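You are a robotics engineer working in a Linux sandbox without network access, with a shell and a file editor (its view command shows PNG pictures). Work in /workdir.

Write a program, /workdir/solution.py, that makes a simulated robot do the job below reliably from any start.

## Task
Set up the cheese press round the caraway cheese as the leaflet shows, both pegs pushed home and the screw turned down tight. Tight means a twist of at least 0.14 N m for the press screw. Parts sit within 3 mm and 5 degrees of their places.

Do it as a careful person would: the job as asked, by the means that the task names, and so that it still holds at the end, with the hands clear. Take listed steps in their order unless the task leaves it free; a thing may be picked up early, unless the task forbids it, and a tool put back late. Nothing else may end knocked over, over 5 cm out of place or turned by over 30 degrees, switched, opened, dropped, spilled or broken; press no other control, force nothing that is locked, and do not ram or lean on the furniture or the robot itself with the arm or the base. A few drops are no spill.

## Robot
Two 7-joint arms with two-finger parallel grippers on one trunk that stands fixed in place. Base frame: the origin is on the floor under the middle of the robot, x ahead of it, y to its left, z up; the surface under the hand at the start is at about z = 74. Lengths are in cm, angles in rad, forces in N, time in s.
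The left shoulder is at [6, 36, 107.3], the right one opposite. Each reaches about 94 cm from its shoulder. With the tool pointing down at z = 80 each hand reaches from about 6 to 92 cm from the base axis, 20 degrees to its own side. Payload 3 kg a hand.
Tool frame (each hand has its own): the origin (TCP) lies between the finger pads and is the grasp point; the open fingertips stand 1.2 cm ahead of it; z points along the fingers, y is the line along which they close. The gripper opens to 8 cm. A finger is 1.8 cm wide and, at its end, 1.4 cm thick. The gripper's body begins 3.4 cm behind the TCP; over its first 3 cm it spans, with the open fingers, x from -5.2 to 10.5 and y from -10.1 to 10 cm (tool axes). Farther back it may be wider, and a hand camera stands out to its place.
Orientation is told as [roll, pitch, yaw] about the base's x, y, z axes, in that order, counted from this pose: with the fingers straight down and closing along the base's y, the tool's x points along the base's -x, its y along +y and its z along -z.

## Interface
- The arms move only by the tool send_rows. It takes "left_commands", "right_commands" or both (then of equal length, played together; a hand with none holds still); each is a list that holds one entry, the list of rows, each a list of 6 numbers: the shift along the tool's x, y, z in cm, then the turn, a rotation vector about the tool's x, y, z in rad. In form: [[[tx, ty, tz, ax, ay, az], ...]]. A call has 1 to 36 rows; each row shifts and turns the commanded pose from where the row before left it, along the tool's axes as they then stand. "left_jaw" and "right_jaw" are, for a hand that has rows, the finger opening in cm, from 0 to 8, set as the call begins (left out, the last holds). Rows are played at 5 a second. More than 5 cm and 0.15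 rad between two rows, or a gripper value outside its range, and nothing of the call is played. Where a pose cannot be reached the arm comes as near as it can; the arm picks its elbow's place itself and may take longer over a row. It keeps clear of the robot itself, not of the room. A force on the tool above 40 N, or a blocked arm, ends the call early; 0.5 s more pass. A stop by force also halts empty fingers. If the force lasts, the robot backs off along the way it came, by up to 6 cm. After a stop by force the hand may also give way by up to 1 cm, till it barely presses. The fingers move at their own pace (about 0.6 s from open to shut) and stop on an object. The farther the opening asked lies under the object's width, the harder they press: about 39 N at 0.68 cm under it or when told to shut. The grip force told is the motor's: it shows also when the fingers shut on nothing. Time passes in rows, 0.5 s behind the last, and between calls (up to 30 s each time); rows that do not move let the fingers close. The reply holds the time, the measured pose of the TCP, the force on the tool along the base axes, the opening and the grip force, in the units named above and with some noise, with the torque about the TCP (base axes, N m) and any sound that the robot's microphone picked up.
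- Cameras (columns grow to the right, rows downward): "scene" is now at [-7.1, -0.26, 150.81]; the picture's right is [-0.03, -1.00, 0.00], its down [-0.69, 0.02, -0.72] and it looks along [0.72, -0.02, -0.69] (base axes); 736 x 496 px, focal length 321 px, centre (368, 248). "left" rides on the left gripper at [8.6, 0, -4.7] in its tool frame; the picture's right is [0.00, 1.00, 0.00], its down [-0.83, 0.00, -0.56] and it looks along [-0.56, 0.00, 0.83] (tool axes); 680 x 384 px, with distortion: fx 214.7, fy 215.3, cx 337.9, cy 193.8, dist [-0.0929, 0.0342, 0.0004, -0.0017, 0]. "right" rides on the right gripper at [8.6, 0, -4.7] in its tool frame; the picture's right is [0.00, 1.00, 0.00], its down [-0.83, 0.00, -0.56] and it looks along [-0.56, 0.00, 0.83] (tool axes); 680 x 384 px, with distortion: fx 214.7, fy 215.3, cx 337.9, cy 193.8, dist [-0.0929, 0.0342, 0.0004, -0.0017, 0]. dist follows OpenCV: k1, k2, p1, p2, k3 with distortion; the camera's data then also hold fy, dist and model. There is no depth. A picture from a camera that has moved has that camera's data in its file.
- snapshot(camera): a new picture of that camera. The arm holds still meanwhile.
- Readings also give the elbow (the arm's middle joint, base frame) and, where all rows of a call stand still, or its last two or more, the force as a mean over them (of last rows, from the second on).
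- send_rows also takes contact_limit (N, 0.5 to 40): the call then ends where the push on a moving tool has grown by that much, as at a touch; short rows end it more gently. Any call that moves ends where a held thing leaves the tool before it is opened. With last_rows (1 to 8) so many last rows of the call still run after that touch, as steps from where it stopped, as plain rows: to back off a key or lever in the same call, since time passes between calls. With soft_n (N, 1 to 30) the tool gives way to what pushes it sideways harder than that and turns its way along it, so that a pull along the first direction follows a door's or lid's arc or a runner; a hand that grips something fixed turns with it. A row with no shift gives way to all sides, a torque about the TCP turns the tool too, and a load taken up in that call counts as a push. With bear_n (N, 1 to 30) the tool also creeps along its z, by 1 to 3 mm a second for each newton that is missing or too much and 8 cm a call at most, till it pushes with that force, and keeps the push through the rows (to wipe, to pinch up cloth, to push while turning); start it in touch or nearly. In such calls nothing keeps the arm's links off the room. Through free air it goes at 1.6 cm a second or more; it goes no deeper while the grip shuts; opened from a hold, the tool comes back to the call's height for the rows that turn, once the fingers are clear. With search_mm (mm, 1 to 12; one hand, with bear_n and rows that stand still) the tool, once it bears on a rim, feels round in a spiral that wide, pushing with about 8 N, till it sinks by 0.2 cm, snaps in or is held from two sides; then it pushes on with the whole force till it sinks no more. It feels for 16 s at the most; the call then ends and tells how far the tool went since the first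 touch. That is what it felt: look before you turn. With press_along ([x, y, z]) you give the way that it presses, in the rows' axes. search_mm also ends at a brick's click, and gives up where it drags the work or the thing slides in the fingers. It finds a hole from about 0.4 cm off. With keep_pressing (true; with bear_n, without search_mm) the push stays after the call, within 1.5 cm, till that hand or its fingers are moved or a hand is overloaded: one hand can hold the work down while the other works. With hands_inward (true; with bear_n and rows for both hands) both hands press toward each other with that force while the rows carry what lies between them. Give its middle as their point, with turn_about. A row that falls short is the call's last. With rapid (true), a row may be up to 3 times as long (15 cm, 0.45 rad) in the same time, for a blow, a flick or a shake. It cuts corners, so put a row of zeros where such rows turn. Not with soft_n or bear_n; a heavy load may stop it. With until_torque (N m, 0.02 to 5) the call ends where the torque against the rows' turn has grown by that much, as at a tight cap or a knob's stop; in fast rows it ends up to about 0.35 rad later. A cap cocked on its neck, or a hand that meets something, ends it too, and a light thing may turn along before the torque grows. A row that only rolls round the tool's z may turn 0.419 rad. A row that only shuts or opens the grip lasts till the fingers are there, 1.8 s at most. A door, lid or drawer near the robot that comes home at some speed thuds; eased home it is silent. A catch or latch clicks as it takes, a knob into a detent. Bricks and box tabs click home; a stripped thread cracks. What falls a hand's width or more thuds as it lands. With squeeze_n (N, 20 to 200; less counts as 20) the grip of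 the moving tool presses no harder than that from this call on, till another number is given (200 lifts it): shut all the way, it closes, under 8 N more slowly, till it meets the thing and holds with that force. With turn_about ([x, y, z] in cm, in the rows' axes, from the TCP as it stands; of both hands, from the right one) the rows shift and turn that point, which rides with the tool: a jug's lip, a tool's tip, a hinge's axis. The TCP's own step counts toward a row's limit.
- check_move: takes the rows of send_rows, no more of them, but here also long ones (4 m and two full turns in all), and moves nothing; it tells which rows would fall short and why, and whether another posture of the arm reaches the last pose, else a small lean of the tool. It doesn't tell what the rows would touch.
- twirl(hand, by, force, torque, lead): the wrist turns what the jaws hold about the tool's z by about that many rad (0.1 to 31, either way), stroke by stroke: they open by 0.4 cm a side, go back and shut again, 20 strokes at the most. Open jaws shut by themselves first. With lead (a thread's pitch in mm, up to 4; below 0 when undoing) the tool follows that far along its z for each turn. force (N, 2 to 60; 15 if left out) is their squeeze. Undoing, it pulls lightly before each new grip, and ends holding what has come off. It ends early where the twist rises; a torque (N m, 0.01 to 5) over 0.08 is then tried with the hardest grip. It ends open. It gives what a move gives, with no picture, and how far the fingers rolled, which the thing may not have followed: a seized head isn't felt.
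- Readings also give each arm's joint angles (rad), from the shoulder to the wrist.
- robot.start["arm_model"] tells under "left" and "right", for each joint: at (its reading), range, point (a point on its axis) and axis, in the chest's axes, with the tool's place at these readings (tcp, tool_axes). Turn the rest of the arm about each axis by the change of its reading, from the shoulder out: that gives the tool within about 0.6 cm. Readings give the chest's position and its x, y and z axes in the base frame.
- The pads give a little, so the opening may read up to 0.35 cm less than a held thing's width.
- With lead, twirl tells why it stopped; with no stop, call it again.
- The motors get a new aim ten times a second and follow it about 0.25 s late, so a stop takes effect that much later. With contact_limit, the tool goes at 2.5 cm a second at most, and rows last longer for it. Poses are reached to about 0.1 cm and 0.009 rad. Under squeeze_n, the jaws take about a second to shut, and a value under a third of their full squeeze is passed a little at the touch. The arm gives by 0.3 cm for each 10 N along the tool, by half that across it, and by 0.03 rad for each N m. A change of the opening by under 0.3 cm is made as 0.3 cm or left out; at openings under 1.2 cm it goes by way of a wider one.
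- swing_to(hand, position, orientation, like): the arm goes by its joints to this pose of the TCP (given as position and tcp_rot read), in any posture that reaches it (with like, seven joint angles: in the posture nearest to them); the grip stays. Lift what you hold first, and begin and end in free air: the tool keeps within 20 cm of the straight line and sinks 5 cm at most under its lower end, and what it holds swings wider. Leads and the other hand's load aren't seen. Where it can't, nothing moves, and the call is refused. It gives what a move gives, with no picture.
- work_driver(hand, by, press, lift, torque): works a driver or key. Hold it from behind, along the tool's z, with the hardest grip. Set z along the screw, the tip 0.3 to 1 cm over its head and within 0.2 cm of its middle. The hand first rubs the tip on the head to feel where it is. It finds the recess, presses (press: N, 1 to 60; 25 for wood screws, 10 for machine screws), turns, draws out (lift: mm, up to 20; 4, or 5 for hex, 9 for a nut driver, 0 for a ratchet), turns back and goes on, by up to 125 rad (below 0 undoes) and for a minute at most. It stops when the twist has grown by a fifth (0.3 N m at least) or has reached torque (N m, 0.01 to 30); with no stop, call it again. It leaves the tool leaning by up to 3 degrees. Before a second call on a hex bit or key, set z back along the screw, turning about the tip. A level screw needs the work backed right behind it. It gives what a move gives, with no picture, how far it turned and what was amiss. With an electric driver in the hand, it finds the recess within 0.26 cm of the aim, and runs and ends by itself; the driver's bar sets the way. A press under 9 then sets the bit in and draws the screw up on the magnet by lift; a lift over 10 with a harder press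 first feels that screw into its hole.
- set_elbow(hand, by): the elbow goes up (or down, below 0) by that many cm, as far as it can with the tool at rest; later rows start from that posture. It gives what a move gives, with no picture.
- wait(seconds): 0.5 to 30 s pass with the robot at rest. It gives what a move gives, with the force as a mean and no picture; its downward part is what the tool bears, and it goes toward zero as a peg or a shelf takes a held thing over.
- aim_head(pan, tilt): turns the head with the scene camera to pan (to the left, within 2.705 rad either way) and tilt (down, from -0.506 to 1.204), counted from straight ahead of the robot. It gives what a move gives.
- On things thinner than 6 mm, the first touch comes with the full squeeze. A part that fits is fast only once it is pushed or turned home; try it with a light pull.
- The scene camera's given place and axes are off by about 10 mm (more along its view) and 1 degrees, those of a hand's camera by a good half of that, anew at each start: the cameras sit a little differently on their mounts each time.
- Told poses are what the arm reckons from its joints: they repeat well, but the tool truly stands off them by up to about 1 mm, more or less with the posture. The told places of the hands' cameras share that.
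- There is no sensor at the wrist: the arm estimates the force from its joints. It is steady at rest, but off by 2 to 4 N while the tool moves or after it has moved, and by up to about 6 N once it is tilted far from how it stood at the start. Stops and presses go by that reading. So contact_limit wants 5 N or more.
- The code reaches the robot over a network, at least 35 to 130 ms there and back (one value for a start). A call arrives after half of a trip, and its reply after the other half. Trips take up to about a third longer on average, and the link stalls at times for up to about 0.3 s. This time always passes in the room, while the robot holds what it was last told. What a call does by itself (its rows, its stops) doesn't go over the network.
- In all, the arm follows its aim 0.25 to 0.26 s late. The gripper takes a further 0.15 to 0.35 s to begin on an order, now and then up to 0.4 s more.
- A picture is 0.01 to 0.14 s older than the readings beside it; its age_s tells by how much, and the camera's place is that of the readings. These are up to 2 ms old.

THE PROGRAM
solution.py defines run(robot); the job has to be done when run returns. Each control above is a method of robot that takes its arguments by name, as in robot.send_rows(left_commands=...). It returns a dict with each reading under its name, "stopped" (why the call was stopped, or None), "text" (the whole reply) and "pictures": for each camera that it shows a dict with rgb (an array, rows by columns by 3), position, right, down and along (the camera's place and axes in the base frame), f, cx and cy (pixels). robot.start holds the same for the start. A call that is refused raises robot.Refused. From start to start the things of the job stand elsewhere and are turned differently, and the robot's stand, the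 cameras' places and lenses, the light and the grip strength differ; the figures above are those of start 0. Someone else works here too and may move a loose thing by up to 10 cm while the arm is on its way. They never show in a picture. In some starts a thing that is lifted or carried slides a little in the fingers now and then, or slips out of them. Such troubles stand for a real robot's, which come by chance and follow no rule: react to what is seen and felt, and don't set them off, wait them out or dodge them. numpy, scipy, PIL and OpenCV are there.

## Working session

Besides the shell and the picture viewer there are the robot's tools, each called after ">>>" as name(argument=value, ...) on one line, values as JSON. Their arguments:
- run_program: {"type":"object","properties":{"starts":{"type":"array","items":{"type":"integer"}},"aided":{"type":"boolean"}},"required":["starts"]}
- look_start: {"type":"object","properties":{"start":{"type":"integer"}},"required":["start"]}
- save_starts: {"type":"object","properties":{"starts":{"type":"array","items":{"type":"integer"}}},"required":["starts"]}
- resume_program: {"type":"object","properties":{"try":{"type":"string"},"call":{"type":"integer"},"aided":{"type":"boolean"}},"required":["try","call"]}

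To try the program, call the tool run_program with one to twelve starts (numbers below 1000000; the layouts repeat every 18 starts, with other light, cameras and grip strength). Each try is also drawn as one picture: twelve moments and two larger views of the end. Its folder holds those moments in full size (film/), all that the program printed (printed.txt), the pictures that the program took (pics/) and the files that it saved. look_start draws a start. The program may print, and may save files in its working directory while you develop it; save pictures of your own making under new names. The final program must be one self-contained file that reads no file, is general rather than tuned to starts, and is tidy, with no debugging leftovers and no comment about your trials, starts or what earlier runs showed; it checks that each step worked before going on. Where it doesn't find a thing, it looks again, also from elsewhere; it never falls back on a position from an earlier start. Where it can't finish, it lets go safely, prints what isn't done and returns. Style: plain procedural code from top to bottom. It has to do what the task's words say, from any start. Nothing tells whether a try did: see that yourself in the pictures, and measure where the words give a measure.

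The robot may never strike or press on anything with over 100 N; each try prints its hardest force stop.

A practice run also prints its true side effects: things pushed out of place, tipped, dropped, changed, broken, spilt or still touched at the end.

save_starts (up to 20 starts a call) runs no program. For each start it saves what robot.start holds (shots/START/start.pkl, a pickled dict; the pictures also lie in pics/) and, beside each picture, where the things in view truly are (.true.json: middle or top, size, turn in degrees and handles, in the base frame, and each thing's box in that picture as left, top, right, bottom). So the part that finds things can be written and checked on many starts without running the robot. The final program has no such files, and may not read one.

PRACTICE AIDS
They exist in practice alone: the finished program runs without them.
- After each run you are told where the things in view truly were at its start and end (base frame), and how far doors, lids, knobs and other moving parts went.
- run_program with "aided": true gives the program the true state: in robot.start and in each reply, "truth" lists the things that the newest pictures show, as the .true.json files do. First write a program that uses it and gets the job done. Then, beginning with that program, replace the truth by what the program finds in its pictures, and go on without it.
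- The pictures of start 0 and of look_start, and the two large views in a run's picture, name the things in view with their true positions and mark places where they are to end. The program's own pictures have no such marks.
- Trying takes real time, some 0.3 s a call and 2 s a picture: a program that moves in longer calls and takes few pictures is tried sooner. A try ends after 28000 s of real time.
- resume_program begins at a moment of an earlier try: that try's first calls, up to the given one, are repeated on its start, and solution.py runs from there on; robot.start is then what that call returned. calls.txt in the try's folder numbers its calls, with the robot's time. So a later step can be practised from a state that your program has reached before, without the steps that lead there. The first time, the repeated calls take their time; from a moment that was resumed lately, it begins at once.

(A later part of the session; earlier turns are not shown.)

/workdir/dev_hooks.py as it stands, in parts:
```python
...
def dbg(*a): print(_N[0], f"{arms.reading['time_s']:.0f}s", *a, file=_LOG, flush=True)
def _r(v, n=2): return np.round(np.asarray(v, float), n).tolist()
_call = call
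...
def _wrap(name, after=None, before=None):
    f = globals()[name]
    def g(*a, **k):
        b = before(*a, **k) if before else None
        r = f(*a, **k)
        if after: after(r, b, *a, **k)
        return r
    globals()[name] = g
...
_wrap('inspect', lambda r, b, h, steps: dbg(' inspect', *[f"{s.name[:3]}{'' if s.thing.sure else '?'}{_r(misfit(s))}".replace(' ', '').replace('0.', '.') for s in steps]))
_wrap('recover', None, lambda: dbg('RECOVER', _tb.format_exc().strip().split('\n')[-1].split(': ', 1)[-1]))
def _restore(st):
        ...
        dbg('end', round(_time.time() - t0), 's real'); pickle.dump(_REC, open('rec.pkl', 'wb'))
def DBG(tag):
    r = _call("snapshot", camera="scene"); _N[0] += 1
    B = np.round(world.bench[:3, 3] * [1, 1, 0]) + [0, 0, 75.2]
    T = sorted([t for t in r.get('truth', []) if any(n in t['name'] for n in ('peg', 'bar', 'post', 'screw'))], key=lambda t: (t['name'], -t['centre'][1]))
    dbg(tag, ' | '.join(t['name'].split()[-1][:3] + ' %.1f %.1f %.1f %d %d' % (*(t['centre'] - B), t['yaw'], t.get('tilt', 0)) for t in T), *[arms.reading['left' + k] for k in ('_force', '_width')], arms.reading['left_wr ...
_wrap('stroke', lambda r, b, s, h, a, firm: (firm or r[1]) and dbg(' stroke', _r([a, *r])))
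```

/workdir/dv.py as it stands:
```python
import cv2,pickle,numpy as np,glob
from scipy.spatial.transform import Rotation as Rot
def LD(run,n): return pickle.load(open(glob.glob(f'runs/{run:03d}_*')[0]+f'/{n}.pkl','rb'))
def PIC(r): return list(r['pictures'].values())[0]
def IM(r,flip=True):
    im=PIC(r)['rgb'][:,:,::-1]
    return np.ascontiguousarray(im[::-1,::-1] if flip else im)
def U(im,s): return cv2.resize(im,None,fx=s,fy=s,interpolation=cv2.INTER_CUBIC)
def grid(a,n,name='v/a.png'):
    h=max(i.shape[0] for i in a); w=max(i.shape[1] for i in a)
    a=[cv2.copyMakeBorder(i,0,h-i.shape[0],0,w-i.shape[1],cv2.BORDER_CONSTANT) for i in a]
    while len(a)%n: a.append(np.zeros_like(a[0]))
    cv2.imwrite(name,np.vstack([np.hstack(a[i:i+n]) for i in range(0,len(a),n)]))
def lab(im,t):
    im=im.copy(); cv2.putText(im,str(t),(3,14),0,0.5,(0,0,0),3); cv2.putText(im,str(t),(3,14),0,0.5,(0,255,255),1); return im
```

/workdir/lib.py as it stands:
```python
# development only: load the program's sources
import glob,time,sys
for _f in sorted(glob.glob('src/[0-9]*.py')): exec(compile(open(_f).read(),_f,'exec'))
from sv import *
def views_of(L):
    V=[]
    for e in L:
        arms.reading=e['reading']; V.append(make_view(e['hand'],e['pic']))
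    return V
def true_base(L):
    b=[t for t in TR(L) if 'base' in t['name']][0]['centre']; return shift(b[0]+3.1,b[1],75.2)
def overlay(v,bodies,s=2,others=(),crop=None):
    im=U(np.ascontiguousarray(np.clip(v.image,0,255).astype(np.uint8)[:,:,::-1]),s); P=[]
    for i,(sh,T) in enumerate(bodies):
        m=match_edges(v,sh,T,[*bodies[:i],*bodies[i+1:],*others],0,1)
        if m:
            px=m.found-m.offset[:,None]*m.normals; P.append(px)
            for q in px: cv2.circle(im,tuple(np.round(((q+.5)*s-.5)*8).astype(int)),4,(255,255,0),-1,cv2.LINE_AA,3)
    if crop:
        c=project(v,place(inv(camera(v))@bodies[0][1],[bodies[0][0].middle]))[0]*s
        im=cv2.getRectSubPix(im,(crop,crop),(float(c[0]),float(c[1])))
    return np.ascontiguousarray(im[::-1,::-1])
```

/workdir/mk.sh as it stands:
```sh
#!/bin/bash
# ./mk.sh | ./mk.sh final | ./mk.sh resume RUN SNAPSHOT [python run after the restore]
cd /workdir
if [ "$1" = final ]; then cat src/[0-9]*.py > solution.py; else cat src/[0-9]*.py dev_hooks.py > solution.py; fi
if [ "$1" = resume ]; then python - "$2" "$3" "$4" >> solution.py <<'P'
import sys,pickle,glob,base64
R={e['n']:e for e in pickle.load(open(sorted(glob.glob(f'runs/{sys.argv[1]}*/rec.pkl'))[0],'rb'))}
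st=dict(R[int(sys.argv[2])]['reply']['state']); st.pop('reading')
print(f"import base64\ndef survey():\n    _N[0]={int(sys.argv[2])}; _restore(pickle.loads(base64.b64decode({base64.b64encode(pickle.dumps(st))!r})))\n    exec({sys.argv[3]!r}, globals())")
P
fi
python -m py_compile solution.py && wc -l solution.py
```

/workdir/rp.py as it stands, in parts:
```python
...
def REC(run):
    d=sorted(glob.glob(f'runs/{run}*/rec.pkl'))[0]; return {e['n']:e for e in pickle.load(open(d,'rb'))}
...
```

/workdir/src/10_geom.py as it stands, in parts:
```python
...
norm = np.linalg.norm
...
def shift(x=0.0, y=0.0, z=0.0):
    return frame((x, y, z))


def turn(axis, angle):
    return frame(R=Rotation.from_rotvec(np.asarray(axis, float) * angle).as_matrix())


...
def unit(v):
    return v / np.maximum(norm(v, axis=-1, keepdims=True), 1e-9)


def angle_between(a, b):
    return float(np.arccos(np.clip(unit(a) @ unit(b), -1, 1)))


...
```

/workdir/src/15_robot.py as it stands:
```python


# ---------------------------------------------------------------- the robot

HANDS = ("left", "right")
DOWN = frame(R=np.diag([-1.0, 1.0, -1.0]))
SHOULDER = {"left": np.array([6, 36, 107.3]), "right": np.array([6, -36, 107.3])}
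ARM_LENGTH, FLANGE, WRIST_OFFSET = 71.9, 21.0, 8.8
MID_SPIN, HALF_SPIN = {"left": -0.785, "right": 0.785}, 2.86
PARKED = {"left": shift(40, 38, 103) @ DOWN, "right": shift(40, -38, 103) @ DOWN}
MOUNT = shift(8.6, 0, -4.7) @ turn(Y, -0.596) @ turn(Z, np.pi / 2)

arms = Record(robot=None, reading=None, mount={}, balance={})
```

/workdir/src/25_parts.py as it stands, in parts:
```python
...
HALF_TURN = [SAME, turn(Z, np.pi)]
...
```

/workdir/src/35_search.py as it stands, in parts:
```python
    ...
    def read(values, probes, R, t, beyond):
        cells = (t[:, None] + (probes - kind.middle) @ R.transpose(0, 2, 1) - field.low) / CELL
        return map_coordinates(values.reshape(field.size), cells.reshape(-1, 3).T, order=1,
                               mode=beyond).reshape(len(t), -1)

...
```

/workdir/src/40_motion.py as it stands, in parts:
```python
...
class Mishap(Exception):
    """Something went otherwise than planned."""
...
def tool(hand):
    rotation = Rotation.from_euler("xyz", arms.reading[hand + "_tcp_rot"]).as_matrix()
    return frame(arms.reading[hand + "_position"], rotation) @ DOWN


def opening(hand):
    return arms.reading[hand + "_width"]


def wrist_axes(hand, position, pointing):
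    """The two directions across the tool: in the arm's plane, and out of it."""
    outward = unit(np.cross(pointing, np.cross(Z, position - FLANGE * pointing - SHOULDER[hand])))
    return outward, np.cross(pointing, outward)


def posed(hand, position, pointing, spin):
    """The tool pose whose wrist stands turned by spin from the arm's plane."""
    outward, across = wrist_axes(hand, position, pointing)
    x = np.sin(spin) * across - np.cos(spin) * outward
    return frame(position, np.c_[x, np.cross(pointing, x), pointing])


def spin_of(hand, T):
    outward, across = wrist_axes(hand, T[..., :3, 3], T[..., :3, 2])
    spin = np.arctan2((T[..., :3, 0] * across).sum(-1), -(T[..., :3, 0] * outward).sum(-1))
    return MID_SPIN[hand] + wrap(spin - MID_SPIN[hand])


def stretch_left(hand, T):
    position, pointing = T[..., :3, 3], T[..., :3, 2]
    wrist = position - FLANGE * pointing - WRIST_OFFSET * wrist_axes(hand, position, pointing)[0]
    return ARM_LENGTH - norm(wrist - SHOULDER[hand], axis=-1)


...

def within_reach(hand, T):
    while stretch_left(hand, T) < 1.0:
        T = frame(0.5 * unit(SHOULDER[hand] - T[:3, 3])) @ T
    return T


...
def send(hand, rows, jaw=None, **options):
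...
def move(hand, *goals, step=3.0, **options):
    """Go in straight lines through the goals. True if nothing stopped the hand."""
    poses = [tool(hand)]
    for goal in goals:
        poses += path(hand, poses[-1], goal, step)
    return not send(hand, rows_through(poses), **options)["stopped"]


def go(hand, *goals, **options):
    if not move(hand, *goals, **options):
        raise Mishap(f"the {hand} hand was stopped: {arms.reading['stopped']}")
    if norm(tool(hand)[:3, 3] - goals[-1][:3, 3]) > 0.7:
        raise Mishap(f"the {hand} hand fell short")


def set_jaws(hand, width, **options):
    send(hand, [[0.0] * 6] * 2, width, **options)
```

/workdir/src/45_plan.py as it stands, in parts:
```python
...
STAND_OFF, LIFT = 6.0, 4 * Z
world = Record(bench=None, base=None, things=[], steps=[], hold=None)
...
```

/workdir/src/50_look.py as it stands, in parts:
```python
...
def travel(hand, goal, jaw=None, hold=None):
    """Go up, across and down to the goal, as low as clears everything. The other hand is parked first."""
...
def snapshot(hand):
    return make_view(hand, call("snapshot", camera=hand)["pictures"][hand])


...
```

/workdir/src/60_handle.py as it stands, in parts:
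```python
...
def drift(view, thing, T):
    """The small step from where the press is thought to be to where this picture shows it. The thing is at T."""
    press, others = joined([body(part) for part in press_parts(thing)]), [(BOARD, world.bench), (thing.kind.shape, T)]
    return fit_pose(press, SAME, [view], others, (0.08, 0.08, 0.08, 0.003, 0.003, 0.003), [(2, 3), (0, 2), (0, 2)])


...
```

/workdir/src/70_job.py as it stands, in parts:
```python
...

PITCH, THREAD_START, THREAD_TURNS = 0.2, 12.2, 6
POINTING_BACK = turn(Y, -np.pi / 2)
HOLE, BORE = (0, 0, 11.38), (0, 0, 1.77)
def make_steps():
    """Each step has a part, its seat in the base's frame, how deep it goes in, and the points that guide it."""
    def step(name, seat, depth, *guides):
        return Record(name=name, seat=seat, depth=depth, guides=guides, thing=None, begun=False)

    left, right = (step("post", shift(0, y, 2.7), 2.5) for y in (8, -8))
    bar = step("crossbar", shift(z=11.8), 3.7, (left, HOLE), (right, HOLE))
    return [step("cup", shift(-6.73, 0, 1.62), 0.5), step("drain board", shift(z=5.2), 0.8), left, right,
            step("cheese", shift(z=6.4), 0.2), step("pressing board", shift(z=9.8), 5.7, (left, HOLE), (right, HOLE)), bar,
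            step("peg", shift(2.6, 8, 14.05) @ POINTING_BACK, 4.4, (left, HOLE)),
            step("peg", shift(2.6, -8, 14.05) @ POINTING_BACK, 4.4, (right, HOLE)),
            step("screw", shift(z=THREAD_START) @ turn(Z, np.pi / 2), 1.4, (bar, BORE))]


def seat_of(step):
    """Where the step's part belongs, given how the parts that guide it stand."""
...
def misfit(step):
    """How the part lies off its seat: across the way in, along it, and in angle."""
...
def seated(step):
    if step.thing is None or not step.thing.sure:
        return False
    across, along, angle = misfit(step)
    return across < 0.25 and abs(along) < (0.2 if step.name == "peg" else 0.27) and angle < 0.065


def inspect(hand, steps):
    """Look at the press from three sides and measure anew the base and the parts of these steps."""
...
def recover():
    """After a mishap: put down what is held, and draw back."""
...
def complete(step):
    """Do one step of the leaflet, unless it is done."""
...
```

```bash
cd /workdir && grep -v 'truth\|drift' runs/020_start12/log.txt | cut -d' ' -f3- | cut -c1-150 | head -40
```

```text
[-0.0, -0.04, 0.01, -0.2, 1.33] bar -90 pegs -0.4 -90 -0.4 -91 posts 0 0 scr 142
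[-0.0, 0.16, 0.01, 16.4, 1.33] bar -90 pegs -0.4 -90 -0.3 -90 posts 0 0 scr 142
[0.2, -0.21, 0.0, 14.5, 1.33] bar -90 pegs -0.4 -90 -0.3 -90 posts 0 0 scr 131
[0.4, -0.09, 0.01, 16.3, 1.33] bar -90 pegs -0.4 -90 -0.2 -90 posts 0 0 scr 119
[0.6, -0.04, 0.01, 15.8, 1.33] bar -90 pegs -0.4 -90 -0.2 -90 posts 0 0 scr 108
[0.8, 0.07, 0.02, 15.6, 1.33] bar -90 pegs -0.4 -90 -0.3 -90 posts 0 0 scr 97
[0.82, 0.03, 0.02, 15.6, 1.33] bar -91 pegs -0.3 -90 -0.3 -90 posts 0 0 scr 95
[0.85, -0.03, 0.03, 15.5, 1.33] bar -91 pegs -0.3 -91 -0.4 -90 posts 0 0 scr 94
[0.87, 0.13, 0.01, 15.9, 1.33] bar -91 pegs -0.3 -91 -0.4 -90 posts 0 0 scr 93
[0.89, 0.06, 0.02, 15.9, 1.33] bar -91 pegs -0.3 -91 -0.4 -90 posts 0 0 scr 91
[0.92, 0.13, 0.01, 15.9, 1.33] bar -91 pegs -0.3 -91 -0.4 -91 posts 0 0 scr 90
[0.94, 0.25, 0.01, 16.3, 1.33] bar -92 pegs -0.2 -91 -0.5 -91 posts 1 0 scr 89
[0.96, 0.23, 0.01, 15.9, 1.33] bar -93 pegs 0.0 -92 -0.6 -92 posts 3 0 scr 88
[0.99, 0.47, 0.02, 17.5, 1.36] bar -93 pegs 0.1 -93 -0.7 -93 posts 4 1 scr 87
[1.0, 0.57, 0.02, 17.8, 1.36] bar -94 pegs 0.2 -94 -0.8 -93 posts 4 2 scr 86
[1.03, 0.7, 0.02, 17.9, 1.39] bar -94 pegs 0.2 -94 -0.9 -94 posts 4 2 scr 86
[1.02, 0.42, 0.0, 16.9, 1.39] bar -94 pegs 0.1 -94 -0.8 -93 posts 4 2 scr 86
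[0.99, 0.4, 0.0, 17.1, 1.36] bar -93 pegs 0.0 -93 -0.7 -92 posts 3 0 scr 87
[0.97, 0.28, 0.0, 17.7, 1.36] bar -93 pegs -0.1 -93 -0.6 -92 posts 3 0 scr 88
[0.95, 0.03, 0.01, 16.7, 1.33] bar -92 pegs -0.1 -92 -0.5 -91 posts 2 0 scr 88
[0.95, 0.1, 0.0, 8.1, 1.33] bar -92 pegs -0.2 -92 -0.6 -91 posts 2 0 scr 88
[0.95, -0.09, 0.0, 1.3, 3.03] bar -91 pegs -0.4 -91 -0.6 -91 posts 0 0 scr 89
RECOVER None
end 369 s real
```

```bash
cd /workdir && cat > src/80_screw.py <<'E'


# ---------------------------------------------------------------- turning the screw

HANDLE_GRIP, HANDLE_CLEAR, MOST_SPIN = shift(z=4.7) @ DOWN, 6.2, 2.6
PITCH, THREAD_ANGLE, LAST_BIT = 0.2, 12 * np.pi, 0.5
TIGHT_TWIST, FRAME_GIVE = 0.55, 0.08


def wrist_twist(hand):
    return arms.reading[hand + "_wrist_torque"][2]


def roll(hand, angle, row, **options):
    count = int(np.ceil(abs(angle) / row))
    return send(hand, [[0, 0, 0, 0, 0, angle / count]] * count, **options)


def spin_room(hand):
    """How far the wrist can still roll, back and on."""
    return spin_of(hand, tool(hand)) - MID_SPIN[hand] + np.array([-MOST_SPIN, MOST_SPIN])


def handle_pose(step, hand, direction):
    """Of the two grips on the screw's handle, the one that leaves the wrist more room to turn it."""
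    options = [seat_of(step) @ S @ HANDLE_GRIP for S in HALF_TURN]
    return max((T for T in options if abs(spin_of(hand, T) - MID_SPIN[hand]) < MOST_SPIN),
               key=lambda T: np.sign(direction) * spin_of(hand, T))


def over_screw(step, hand, direction):
    travel(hand, handle_pose(step, hand, direction) @ shift(z=-STAND_OFF), HANDLE_CLEAR)
    return drift(snapshot(hand), step.thing, step.thing.pose)


def take_handle(hand, T, depth):
    """Grip the handle and bear down on it: otherwise the posts rock, and that shakes the pegs out."""
    back = spin_of(hand, tool(hand)) - spin_of(hand, T)
    if abs(back) > 0.2:
        roll(hand, back, 0.35)
    go(hand, T, step=0.5, contact_limit=10)
    set_jaws(hand, 0, squeeze_n=200)
    if abs(opening(hand) - 1.3) > 0.4:
        raise Mishap("the fingers did not close on the screw's handle")
    spin = spin_of(hand, tool(hand))
    send(hand, [[0, 0, depth / 3, 0, 0, 0]] * 3)
    return spin


def leave_handle(step, hand, spin):
    """Let go, and note how far the screw has gone since the wrist stood at this spin."""
    turned = spin - spin_of(hand, tool(hand))
    step.seat = step.seat @ shift(z=-turned * PITCH / (2 * np.pi)) @ turn(Z, -turned)
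    step.thing.pose, step.angle_left = seat_of(step), step.angle_left - turned
    set_jaws(hand, HANDLE_CLEAR)


def wind(step, hand):
    """Turn the screw, stroke by stroke, till only the last bit is left. The result is the wrist's twist after each."""
    aim, twists, stopped = over_screw(step, hand, step.angle_left - LAST_BIT), [], False
    while abs(angle := step.angle_left - LAST_BIT) > 0.1 and not stopped:
        spin = take_handle(hand, aim @ handle_pose(step, hand, angle), 0.5)
        stroke = np.clip(angle, *np.clip(spin_room(hand), -np.pi, np.pi))
        stopped = roll(hand, stroke, abs(stroke) / 9.5, until_torque=0.8)["stopped"]
        twists.append(wrist_twist(hand))
        leave_handle(step, hand, spin)
    move(hand, tool(hand) @ shift(z=-STAND_OFF), step=0.5, contact_limit=10)
    return twists


def nip_up(step, hand, idle):
    """Turn the screw in small steps till the wrist's twist is well over the idle one. True if it came to that.

    The frame twists with it, and is eased back before the fingers open."""
    aim, tight = over_screw(step, hand, 1), False
    for _ in range(4):
        spin = take_handle(hand, aim @ handle_pose(step, hand, 1), 1.0)
        while not tight and spin_room(hand)[1] > 0:
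            roll(hand, 0.02, 0.01)
            tight = wrist_twist(hand) - idle > TIGHT_TWIST or opening(hand) > 1.6
        DBG('tight')
        roll(hand, -FRAME_GIVE, 0.01)
        send(hand, [[0, 0, -0.1, 0, 0, 0]] * 5)
        DBG('eased')
        leave_handle(step, hand, spin)
        DBG('open')
        if tight:
            step.angle_left = 0.0
            break
    move(hand, tool(hand) @ shift(z=-STAND_OFF), step=0.5, contact_limit=10)
    return tight


def tighten(step):
    """Run the screw down, see to the pegs, and tighten it; slacken it again if a peg has moved. True if it is tight."""
    pegs = [other for other in world.steps if other.name == "peg"]
    hand = max(HANDS, key=lambda hand: stretch_left(hand, seat_of(step) @ HANDLE_GRIP))
    step.angle_left, idle, tight = THREAD_ANGLE, [], False
    for _ in range(5):
        try:
            tight = False
            idle += wind(step, hand)
            inspect(hand, [*pegs, step])
            high = misfit(step)[1]
            if step.thing.sure and high > 0.3:
                step.seat = step.seat @ shift(z=high)
                step.angle_left += np.pi * int(2 * high / PITCH - 1)
                raise Mishap("the thread has not taken")
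            for peg in pegs:
                complete(peg)
            tight = nip_up(step, hand, np.median(idle))
            inspect(hand, world.steps)
            if tight and all(seated(peg) for peg in pegs):
                break
        except Mishap as mishap:
            print(f"screw: {mishap}")
            recover()
    for peg in pegs:
        complete(peg)
    return tight
E
python - <<'E'
def sub(f,a,b):
    s=open(f).read(); assert s.count(a)==1,(f,a,s.count(a)); open(f,'w').write(s.replace(a,b))
f='/workdir/src/70_job.py'
sub(f,'PITCH, THREAD_START, THREAD_TURNS = 0.2, 12.2, 6\n','')
sub(f,'shift(z=THREAD_START)','shift(z=12.2)')
sub(f,'''    return across < 0.25 and abs(along) < (0.2 if step.name == "peg" else 0.27) and angle < 0.065
''','''    return (across < 0.25 and abs(along) < (0.2 if step.name == "peg" else 0.27)
            and angle < (0.15 if step.name == "screw" else 0.065))
''')
f='/workdir/dev_hooks.py'
s=open(f).read(); s=s[:s.index('def DBG')]
s+='''def DBG(tag):
    if not arms.robot.start.get('truth'): return
    r = _call("snapshot", camera="scene"); _N[0] += 1
    B = np.round(world.bench[:3, 3] * [1, 1, 0]) + [0, 0, 75.2]
    T = sorted([t for t in r['truth'] if any(n in t['name'] for n in ('peg', 'bar', 'post', 'screw'))], key=lambda t: (t['name'], -t['centre'][1]))
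    try: dbg(tag, 'bar %d pegs %.1f %d %.1f %d posts %d %d scr %d' % (T[0]['yaw'], T[1]['centre'][0] - B[0], T[1]['yaw'], T[2]['centre'][0] - B[0], T[2]['yaw'], T[3]['tilt'], T[4]['tilt'], T[5]['yaw']), *[arms.reading[h + '_wrist_torque'][2] for h in HANDS])
    except Exception: dbg(tag, len(T))
_wrap('wind', lambda r, b, s, h: dbg(' wind', h, len(r), _r(np.median(r)) if r else None, _r(s.angle_left)))
_wrap('leave_handle', None, lambda s, h, spin: s.angle_left < 0.7 and dbg(' leave', _r(s.angle_left - spin + spin_of(h, tool(h)), 3)))
'''
s=s.replace("_wrap('recover', None, lambda: dbg(","_wrap('recover', None, lambda: 'Mishap' in _tb.format_exc() and dbg(")
open(f,'w').write(s)
E
./mk.sh
```

```text
1404 solution.py
```

>>> run_program(starts=[0,5], aided=true)

```text
start 0: the program ran to its end; ended at 798 s after 424 calls; force stops 0; side effects: none; picture: runs/021_start0/film.png
truly, at the start (base frame, cm): whey cup middle [65.0, -28.0, 76.7], turned -90.0 degrees; drain board middle [56.4, 24.5, 76.6], turned -90.0 degrees; press post middle [73.0, -15.5, 81.7], turned -90.0 degrees; press post middle [73.0, -22.0, 81.7], turned -90.0 degrees; caraway cheese middle [65.0, -18.0, 76.9], turned -90.0 degrees; pressing board middle [73.5, 24.5, 76.6], turned -90.0 degrees; press crossbar middle [66.0, 24.5, 76.9], turned -90.0 degrees; press peg middle [55.5, -16.0, 76.8], turned -90.0 degrees; press peg middle [55.5, -23.0, 76.8], turned -90.0 degrees; press screw middle [75.5, -38.1, 75.3], turned 11.0 degrees; cheese press base middle [61.9, 1.0, 78.2], turned -90.0 degrees; dark work board middle [64.0, 1.0, 75.9], turned -90.0 degrees
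truly, at the end (base frame, cm): whey cup middle [58.5, 1.0, 78.3], turned -130.0 degrees; drain board middle [64.1, 0.9, 81.0], turned -90.0 degrees; press post middle [65.2, 8.9, 84.3], turned -90.0 degrees; press post middle [65.0, -7.1, 84.3], turned -90.0 degrees; caraway cheese middle [65.2, 1.0, 83.3], turned -90.0 degrees; pressing board middle [65.2, 0.8, 85.6], turned -91.0 degrees; press crossbar middle [65.2, 0.9, 87.9], turned -91.0 degrees; press peg middle [64.7, 8.8, 89.2], turned -91.0 degrees; press peg middle [64.6, -7.1, 89.2], turned -92.0 degrees; press screw middle [65.2, 0.9, 88.8], turned 90.0 degrees
truly, parts that move: hall light switch turns from 0 (shut) to 14 (open) degrees: 14 at the start, 14 to 14 on the way, 14 at the end; work kitchen light switch turns from 0 (shut) to 14 (open) degrees: 14 at the start, 14 to 14 on the way, 14 at the end
cheese: the cheese can't be made out in the fingers
The press is set up and tight.

start 5: the program ran to its end; ended at 1021 s after 552 calls; force stops 0; side effects: none; picture: runs/021_start5/film.png
truly, at the start (base frame, cm): whey cup middle [75.0, -18.0, 76.7], turned -90.0 degrees; drain board middle [66.4, 34.5, 76.6], turned -90.0 degrees; press post middle [83.0, -5.5, 81.7], turned -90.0 degrees; press post middle [83.0, -12.0, 81.7], turned -90.0 degrees; caraway cheese middle [75.0, -8.0, 76.9], turned -90.0 degrees; pressing board middle [83.5, 34.5, 76.6], turned -90.0 degrees; press crossbar middle [76.0, 34.5, 76.9], turned -90.0 degrees; press peg middle [65.5, -6.0, 76.8], turned -90.0 degrees; press peg middle [65.5, -13.0, 76.8], turned -90.0 degrees; press screw middle [82.9, -31.0, 76.6], turned -77.0 degrees; cheese press base middle [71.9,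 11.0, 78.2], turned -90.0 degrees; dark work board middle [74.0, 11.0, 75.9], turned -90.0 degrees
truly, at the end (base frame, cm): whey cup middle [68.5, 11.0, 78.3], turned -118.0 degrees; drain board middle [74.1, 11.0, 81.0], turned -90.0 degrees; press post middle [75.2, 18.9, 84.3], turned -91.0 degrees; press post middle [75.0, 2.9, 84.3], turned -90.0 degrees; caraway cheese middle [75.2, 11.0, 83.3], turned -90.0 degrees; pressing board middle [75.2, 10.9, 85.6], turned -91.0 degrees; press crossbar middle [75.1, 10.8, 87.9], turned -91.0 degrees; press peg middle [74.7, 18.9, 89.2], turned -87.0 degrees; press peg middle [74.5, 2.9, 89.2], turned -92.0 degrees; press screw middle [75.1, 10.8, 88.8], turned 88.0 degrees
truly, parts that move: work kitchen light switch turns from 0 (shut) to 14 (open) degrees: 14 at the start, 14 to 14 on the way, 14 at the end; hall light switch turns from 0 (shut) to 14 (open) degrees: 14 at the start, 14 to 14 on the way, 14 at the end
screw: the left hand fell short
screw: the left hand fell short
screw: the left hand fell short
screw: the left hand fell short
The press is set up and tight.
```

```bash
cd /workdir && cat > lg.sh <<'E'
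#!/bin/bash
# compact log: ./lg.sh RUN [grep pattern]
for d in runs/$1*; do echo "== $d"; grep -E "${2:-.}" $d/log.txt | grep -v 'jar\|switch' | cut -d' ' -f1,3- | sed -E 's/-0\.0([],)])/0\1/g; s/([^0-9])0\.0([],)])/\10\2/g; s/([^0-9])0\./\1./g; s/, /,/g; s/ +/ /g; s/stopped: stopped in/stop/; s/: the force on the tool changed.*//' | cut -c1-${3:-170}; done
E
chmod +x lg.sh; ./lg.sh 021_start0 'PLAN|RECOV|found|inspect|truth.*(cheese|cup|screw)|held|wind|tight|eased|open|leave|end|survey' | head -120
```

```text
== runs/021_start0
37 survey [65.0,1.04,75.11] []
37 PLAN cup [('right',.7,5.0,0)]
43 truth whey cup [0,-29.04,5.59] (-90.0,0)
43 held .97 [.02,-.07,-.2,-.02,.05,0]
47 truth whey cup [-6.6,.16,4.29] (-130.0,1)
47 held .98 [0,-.01,0,0,0,0]
52 truth whey cup [-6.6,.06,3.19] (-130.0,0)
56 inspect cup[.12,.09,.0]
56 PLAN drain board [('left',1.0,5.78,0)]
63 held .92 [-.12,-.02,.01,0,.01,0]
67 held .94 [-.01,0,-.01,0,-.01,0]
69 held .94 [0,0,0,0,0,0]
80 inspect dra[.07,.03,.01]
80 PLAN post [('right',1.0,1.74,10)]
88 held .82 [.03,-.06,-.04,0,0,0]
92 held .76 [.02,0,-.02,0,0,0]
101 inspect pos[.1,.06,.02]
101 PLAN post [('right',.9,1.74,10)]
107 held .8 [.14,-.05,-.05,0,-.01,0]
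111 held .79 [0,-.02,.01,0,0,0]
120 inspect pos[.04,.07,.01]
120 PLAN cheese [('right',1.4,4.4,10)]
127 truth caraway cheese [0,-19.04,5.79] (-90.0,0)
127 held .99 [-.12,-.05,.12,0,0,-.01]
131 truth caraway cheese [.1,-.24,9.29] (-90.0,0)
131 RECOVER the cheese can't be made out in the fingers
139 truth caraway cheese [-24.0,-7.74,.59] (-90.0,0)
145 found cheese [-24.02,-7.81,.59] [.01,0,1.0]
145 PLAN cheese [('left',1.4,5.0,10)]
152 truth caraway cheese [-24.0,-7.74,4.59] (-90.0,0)
152 held .87 [0,-.03,-.05,0,0,0]
156 held .94 [-.03,0,0,0,0,0]
161 truth caraway cheese [.1,-.04,8.19] (-90.0,0)
165 inspect che[.12,.05,.02]
165 PLAN pressing board [('left',.9,5.78,0)]
172 held .98 [.06,-.04,.04,.01,0,0]
176 held .95 [0,0,.42,-.01,0,.01]
178 held .96 [0,0,0,0,0,0]
187 inspect pre[.07,.04,.01]
187 PLAN crossbar [('left',.7,3.58,0)]
194 held .88 [.01,-.03,0,0,-.01,0]
198 held .94 [-.06,0,.02,0,0,0]
207 inspect cro[.1,.03,.01]
207 PLAN peg [('right',1.3,1.39,0)]
214 held .84 [.06,-.05,.06,0,.04,.01]
218 held .72 [.01,-.02,-.02,0,0,0]
227 inspect peg[.07,-.03,.01]
227 PLAN peg [('right',1.1,1.39,0)]
234 held .85 [.11,-.05,.09,0,.04,.01]
238 held .79 [0,-.02,0,0,0,0]
247 inspect peg[.05,-.14,.0]
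247 PLAN screw [('right',3.7,5.0,70)]
253 truth press screw [10.4,-39.14,4.19] (11.0,103)
253 held .72 [.06,-.06,-.03,0,0,-.01]
258 truth press screw [0,-.04,16.99] (90.0,1)
258 held .75 [.02,0,.02,0,.02,0]
264 truth press screw [.1,-.04,14.89] (90.0,0)
268 inspect scr[.02,-.07,.01]
349 wind left 13 -.01 .5
351 truth press screw [.2,-.14,13.79] (119.0,0)
357 inspect peg[.1,-.04,.0] peg[.19,.2,.04] scr[.17,.0,.01]
357 PLAN peg [('right',1.1,1.39,0)]
374 inspect peg[.04,-.11,.01]
410 tight bar -93 pegs .2 -93 -.6 -95 posts 4 1 scr 88 .59 -.12
413 eased bar -91 pegs -.2 -91 -.4 -92 posts 0 0 scr 90 -.07 -.12
413 leave .008
415 open bar -91 pegs -.3 -91 -.4 -92 posts 0 0 scr 90 -.01 -.12
418 truth press screw [.2,-.14,13.69] (90.0,0)
422 inspect cup[.11,.05,.01] dra[.06,.09,.01] pos[.09,.02,.0] pos[.06,.01,.01] che[.1,.06,.01] pre[.15,-.05,.03] cro[.06,.05,.01] peg[.06,.05,.01] peg[.06,.02,.03] scr[.0
424 end 1098 s real
```

```bash
cd /workdir; ./lg.sh 021_start5 'PLAN|RECOV|found|inspect|truth.*(screw)|wind|tight|eased|open|leave|end|survey' | tail -n +20 | head -60; cat > /tmp/a.py <<'E'
import pickle,numpy as np,re
R=pickle.load(open('runs/021_start5/rec.pkl','rb'))
L=[int(l.split()[0]) for l in open('runs/021_start5/log.txt') if 'RECOVER' in l]
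for e in R:
    if any(n-2<=e['n']<=n for n in L[:2]) and 'left_position' in e['reply']:
        r=e['reply']; print(e['n'],e['control'],r['left_position'],r['left_tcp_rot'],np.round(r['left_joint angles'],2).tolist(),[l[:200] for l in r['text'].split('\n') if not l.startswith(('left','right','time_s','chest','head'))])
E
python /tmp/a.py
```

```text
222 inspect peg[.05,-.05,.0]
222 PLAN peg [('right',1.4,1.39,15)]
245 inspect peg[.09,-.08,.02]
245 PLAN screw [('right',2.3,1.4,37),('left',3.6,5.0,50)]
251 truth press screw [7.89,-41.91,5.32] (-77.0,180)
254 truth press screw [-24.11,-7.91,1.92] (-120.0,100)
260 truth press screw [-24.21,-7.91,.12] (-120.0,103)
268 found screw [-24.1,-8.06,.08] [-.85,.49,-.19]
268 PLAN screw [('left',3.5,5.0,50)]
269 RECOVER the left hand fell short
280 found screw [-24.08,-8.08,.06] [-.85,.49,-.2]
280 PLAN screw [('left',3.5,5.0,50)]
281 RECOVER the left hand fell short
293 found screw [-24.11,-8.04,.09] [-.85,.49,-.2]
293 PLAN screw [('left',3.5,5.0,50)]
294 RECOVER the left hand fell short
304 found screw [-24.09,-8.07,.06] [-.85,.49,-.19]
304 PLAN screw [('left',3.5,5.0,50)]
305 RECOVER the left hand fell short
315 found screw [-24.1,-8.07,.11] [-.85,.49,-.2]
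315 PLAN screw [('left',3.5,5.0,50)]
322 truth press screw [-24.11,-7.91,4.12] (-120.0,103)
327 truth press screw [-.01,.09,16.82] (90.0,3)
333 truth press screw [-.11,-.01,14.82] (89.0,0)
337 inspect scr[.11,-.03,.02]
417 wind left 13 -.03 .51
419 truth press screw [.09,-.11,13.72] (119.0,0)
423 inspect peg[.2,-.04,.04] peg[.18,.23,.06] scr[.11,.04,.01]
423 PLAN peg [('left',1.3,1.39,0)]
437 inspect peg[.13,.11,.02]
476 tight bar -93 pegs .2 -91 -.7 -95 posts 4 1 scr 86 .61 .01
479 eased bar -91 pegs -.1 -87 -.6 -93 posts 1 0 scr 87 .16 .01
479 leave -.065
481 open bar -91 pegs -.3 -88 -.6 -93 posts 0 0 scr 88 -.07 .02
484 truth press screw [.09,-.01,13.62] (88.0,0)
488 inspect cup[.11,.08,.01] dra[.06,.1,.01] pos[.08,.06,.01] pos[.05,.03,.01] che[.08,.09,.0] pre[.1,.03,.03] cro[.0,.07,.01] peg[.03,.02,.03] peg[.08,.2,.04] scr[.03,.0
494 leave .497
496 wind left 1 -.03 .5
498 truth press screw [.09,-.01,13.72] (115.0,0)
502 inspect peg[.1,.16,.05] peg[.03,.02,.02] scr[.04,.03,.0]
538 tight bar -93 pegs .1 -91 -.7 -94 posts 4 1 scr 86 .65 -.22
541 eased bar -92 pegs -.1 -88 -.6 -93 posts 2 0 scr 87 .2 -.22
541 leave -.02
543 open bar -91 pegs -.3 -87 -.5 -92 posts 0 0 scr 88 .02 -.23
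550 inspect cup[.11,.1,.01] dra[.06,.11,.01] pos[.13,.09,.02] pos[.06,.05,.01] che[.07,.1,.0] pre[.11,.09,.01] cro[.05,.07,.01] peg[.07,.06,.04] peg[.02,.1,.03] scr[.02,.
552 end 1414 s real
267 set_elbow [42.96, 8.79, 88.86] [-0.004, -0.302, -0.637] [1.2, 0.04, -0.53, 2.72, 0.17, 0.08, -0.13] []
269 send_rows [44.82, 6.65, 81.54] [0.518, 0.604, -2.885] [2.37, 1.52, -1.18, 2.56, 2.58, 0.82, -3.63] []
279 send_rows [42.87, 8.78, 88.9] [-0.005, -0.307, -0.635] [1.01, 0.04, -0.35, 2.73, 0.12, 0.07, -0.09] []
281 send_rows [44.76, 6.74, 81.57] [0.541, 0.59, -2.855] [2.37, 1.52, -1.18, 2.56, 2.59, 0.83, -3.61] []
```

```bash
cd /workdir && export OMP_NUM_THREADS=1 OPENBLAS_NUM_THREADS=1 && python - <<'E'
def sub(f,a,b):
    s=open(f).read(); assert s.count(a)==1,(f,a,s.count(a)); open(f,'w').write(s.replace(a,b))
f='src/40_motion.py'
s=open(f).read(); a=s.index('def stretch_left'); b=s.index('def within_reach')
s=s[:a]+'''def posture(hand, T):
    """For one pose or many, with the elbow up: the stretch that the arm has left, the forearm's roll,
    and by how much that roll adds to the wrist's spin."""
    position, pointing = T[..., :3, 3], T[..., :3, 2]
    offset, across = outward, _ = wrist_axes(hand, position, pointing)
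    for _ in range(3):
        wrist = position - FLANGE * pointing - WRIST_OFFSET * offset - SHOULDER[hand]
        span, level = norm(wrist, axis=-1, keepdims=True), unit(wrist * [1, 1, 0])
        bend = np.arccos(np.clip((span ** 2 + FOREARM ** 2 - UPPER_ARM ** 2) / (2 * span * FOREARM), -1, 1))
        pitch = np.arcsin(wrist[..., 2:] / span) - bend - FOREARM_CRANK
        hinge = unit(np.cross(pointing, np.cos(pitch) * level + np.sin(pitch) * Z))
        offset = np.cross(hinge, pointing)
    return (UPPER_ARM + FOREARM - span[..., 0], np.arccos(np.clip(dot(hinge, np.cross(level, Z)), -1, 1)),
            np.arctan2(dot(offset, across), dot(offset, outward)))


def stretch_left(hand, T):
    return posture(hand, T)[0]


def reach_margin(hand, T):
    """Room to the arm's limits, for one pose or many: cm of stretch, or tenths of a radian at the wrist."""
    (stretch, forearm_roll, added), spin = posture(hand, T), spin_of(hand, T) - MID_SPIN[hand]
    return np.min([stretch, 10 * (1.9 - forearm_roll), *(10 * (HALF_SPIN - abs(spin + a)) for a in (0, added))], axis=0)


'''+s[b:]
s=s.replace('offset, across = outward, _ = wrist_axes(hand, position, pointing)','outward, across = wrist_axes(hand, position, pointing)\n    offset = outward')
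s=s.replace("spin = np.arctan2((T[..., :3, 0] * across).sum(-1), -(T[..., :3, 0] * outward).sum(-1))","spin = np.arctan2(dot(T[..., :3, 0], across), -dot(T[..., :3, 0], outward))")
open(f,'w').write(s)
sub('src/10_geom.py','def angle_between(a, b):','def dot(a, b):\n    return (a * b).sum(-1)\n\n\ndef angle_between(a, b):')
sub('src/15_robot.py','ARM_LENGTH, FLANGE, WRIST_OFFSET = 71.9, 21.0, 8.8','UPPER_ARM, FOREARM, FOREARM_CRANK, FLANGE, WRIST_OFFSET = 32.65, 39.25, 0.212, 21.0, 8.8')
E
cat > /tmp/a.py <<'E'
exec(open('rp.py').read())
rows=[]
for run in ('021_start5','021_start0'):
  for n,e in REC(run).items():
    r=e['reply']
    if 'left_position' not in r: continue
    arms.reading=r
    for h in HANDS:
        q=np.array(r[h+'_joint angles']); T=tool(h); st,ro,ad=posture(h,T); sp=spin_of(h,T)
        rows.append([n,h=='left',q[2],q[4],q[5],q[6],ro,sp,ad,st,reach_margin(h,T)])
A=np.unique(np.round(rows,2)[:,1:],axis=0)
for side in (0,1):
    B=A[(A[:,0]==side)&(abs(A[:,1])<0.3)&(A[:,3]>0.2)]
    for name,v in (('simple',B[:,6]),('plus',B[:,6]+B[:,7]),('minus',B[:,6]-B[:,7])):
        print(side,name,np.round(np.polyfit(v,B[:,4],1),2),np.round(np.percentile(abs(B[:,4]-v),[50,95,100]),2),np.round(np.percentile(abs(B[:,4]+v),[50,95,100]),2))
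print(A[(abs(A[:,2])>0.9)|(A[:,9]<0.5)][::3].round(2))
E
python /tmp/a.py
```

```text
0 simple [-0.99  0.05] [0.75 5.52 5.69] [0.07 0.28 0.43]
0 plus [-0.97  0.02] [0.82 5.56 5.77] [0.06 0.15 0.23]
0 minus [-0.98  0.06] [0.65 5.41 5.69] [0.08 0.51 0.89]
1 simple [1.   0.05] [0.07 0.16 0.35] [1.75 6.66 6.73]
1 plus [0.98 0.02] [0.06 0.12 0.19] [1.75 6.66 6.73]
1 minus [1.01 0.08] [0.07 0.22 0.81] [1.75 6.66 6.73]
[[  0.    -1.37   0.92   1.35   0.95   0.11  -1.45  -0.05  11.01   5.78]
 [  0.    -1.2    2.48  -0.1   -0.92   2.19  -0.29  -2.32  20.21  -5.42]
 [  0.     0.3    0.31  -0.14  -0.61   2.47   0.17   2.45  13.47  -5.71]
 [  0.     0.35   0.32  -0.22  -0.64   2.73   0.17   2.7   17.52  -8.28]
 [  1.    -1.52   1.17   1.31  -1.86   0.13  -1.12   0.08  25.22  17.72]
 [  1.    -1.18   2.58   0.83  -3.62   2.94  -2.39   2.91  31.5  -10.41]
 [  1.    -0.58  -0.15  -0.12   0.54   2.22   0.25   2.17  24.16  -3.41]
 [  1.    -0.45  -0.15  -0.14   0.54   2.33   0.23   2.29  20.08  -4.46]
 [  1.     0.35  -1.9    0.38   1.96   2.22   0.3    2.14  17.23  -3.62]
 [  1.     0.37  -1.86   0.37   1.98   2.13   0.33   2.04  21.36  -2.98]
 [  1.     0.62  -2.86   0.67  -0.58   2.96  -3.03   2.97  26.92 -10.63]
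 [  1.     0.75  -2.63   0.22  -0.53   2.95  -3.02   2.88  28.96 -10.52]]
```

```bash
cd /workdir && export OMP_NUM_THREADS=1 OPENBLAS_NUM_THREADS=1 && cat t_plan.py; cat t_search.py; cat sv.py
```

```text
exec(open('lib.py').read())
C=pickle.load(open('v/cal.pkl','rb'))
PG=turn(Y,-np.pi/2)
ST=[('cup',shift(-6.72,0,1.6),.5),('drain board',shift(0,0,5.2),.8),('post',shift(0,8,2.7),2.5),('post',shift(0,-8,2.7),2.5),('cheese',shift(0,0,6.4),.5),('pressing board',shift(0,0,9.8),5.7),('crossbar',shift(0,0,11.8),3.7),('peg',shift(2.6,8,14.07)@PG,4.4),('peg',shift(2.6,-8,14.07)@PG,4.4),('screw',shift(0,0,12.2)@turn(Z,np.pi/2),1.4)]
for s in map(int,sys.argv[1:]):
    B,_=C[s]; B=frame(B[:3,3]); world.bench=B; world.things=[Record(name=k,kind=KINDS[k],pose=T,failed=[]) for k,T in [('base',B)]+pickle.load(open(f'v/res{s}.pkl','rb'))]
    done=[]; o=[]; t0=time.time()
    for k,G,d in ST:
        G=B@G; th=min([t for t in world.things if t.name==k and id(t) not in done],key=lambda t:norm(t.pose[:3,3]-G[:3,3])); done.append(id(th))
        p=plan_carry(th,LIFT,G,G[:3,2]*(d+.8))
        if p is None: o.append(k+' NONE')
        else:
            tl=lambda T:np.degrees(np.arccos(-T[2,2]))
            o.append(k[:4]+' '+'>'.join(f"{c.hand[0]}{c.cost:.1f}w{c.grip.width:.0f}t{tl(c.goal@c.grip.pose):.0f}" for c in p.route))
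        th.pose=G
    print(s,B[:2,3].round().astype(int),'|'.join(o),f'{time.time()-t0:.0f}s',flush=True)
exec(open('lib.py').read())
from t_col import nominal
C=pickle.load(open('v/cal.pkl','rb'))
NM={'drain':'drain board','bar':'crossbar','lid':'pressing board'}
ims=[]; RES={}
for s in map(int,sys.argv[1:]) if len(sys.argv)>1 else range(18):
    L=SV(s); V=views_of(L); B,arms.mount=C[s]; N=nominal(true_base(L),L); t0=time.time()
    for h in HANDS:
        P=place(B,KINDS['base'].core); arms.balance[h]=BASE_COLOUR/np.median(np.vstack([sample(v.image,project(v,place(inv(camera(v)),P[in_sight(v,P,[])]))[None])[0] for v in V if v.hand==h and in_sight(v,P,[]).any()]),0)
    F=colour_field(V,B[:3,3]+[-35,-52,-1.2],B[:3,3]+[22,52,15]); t1=time.time()
    others=[(BASE,B),(BOARD,B),(TABLE,B)]; F0=colour_field(V,B[:3,3]+[-35,-52,-1.2],B[:3,3]+[30,52,0]); line=[]; RES[s]=[]
    for k in ['leaflet','pressing board','crossbar','drain board','cheese','post','post','cup','screw','peg','peg']:
        r=search(KINDS[k],F0 if k=='leaflet' else F,V,others); T,val=r.pose,r.support
        if T is None: line.append(k+' NONE'); continue
        tr=[apart(KINDS[k],T,q) for n,_,q in N if NM.get(n,n)==k]
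        if k=='leaflet': line.append(f'leaf {val:.2f} '+str(untwist(inv(B)@T).round(1)[[0,1,2,5]]))
        elif k in('screw','cup'):
            t=[t for t in TR(L) if k in t['name']][0]; e=norm(place(T,KINDS[k].shape.middle)-t['centre']); line.append(f"{k} {val:.2f} e{e:.2f} t{np.degrees(np.arccos(T[2,2])):.0f}/{t['tilt']}")
        else: line.append(f"{k[:5]} {val:.2f} e{min(tr):.2f}")
        others.append((KINDS[k].shape,T)); RES[s].append((k,T))
    pickle.dump(RES[s],open(f'v/res{s}.pkl','wb'))
    print(s,' | '.join(line),f'{t1-t0:.0f}s {time.time()-t1:.0f}s',flush=True)

# development only: load the recorded surveys
import pickle,glob,cv2,numpy as np
from dv import U,grid,lab
def SV(s):
    L=pickle.load(open(glob.glob(f'runs/01[23]_start{s}/survey.pkl')[0],'rb'))
    for e in L: e['pic']['rgb']=cv2.imdecode(e['pic']['png'],1)
    return L
def TR(L):
    d={}
    for e in L:
        for t in e['truth']: d[(t['name'],tuple(t['centre']))]=t
    return list(d.values())
def show(rgb): return np.ascontiguousarray(rgb[::-1,::-1,::-1])
```

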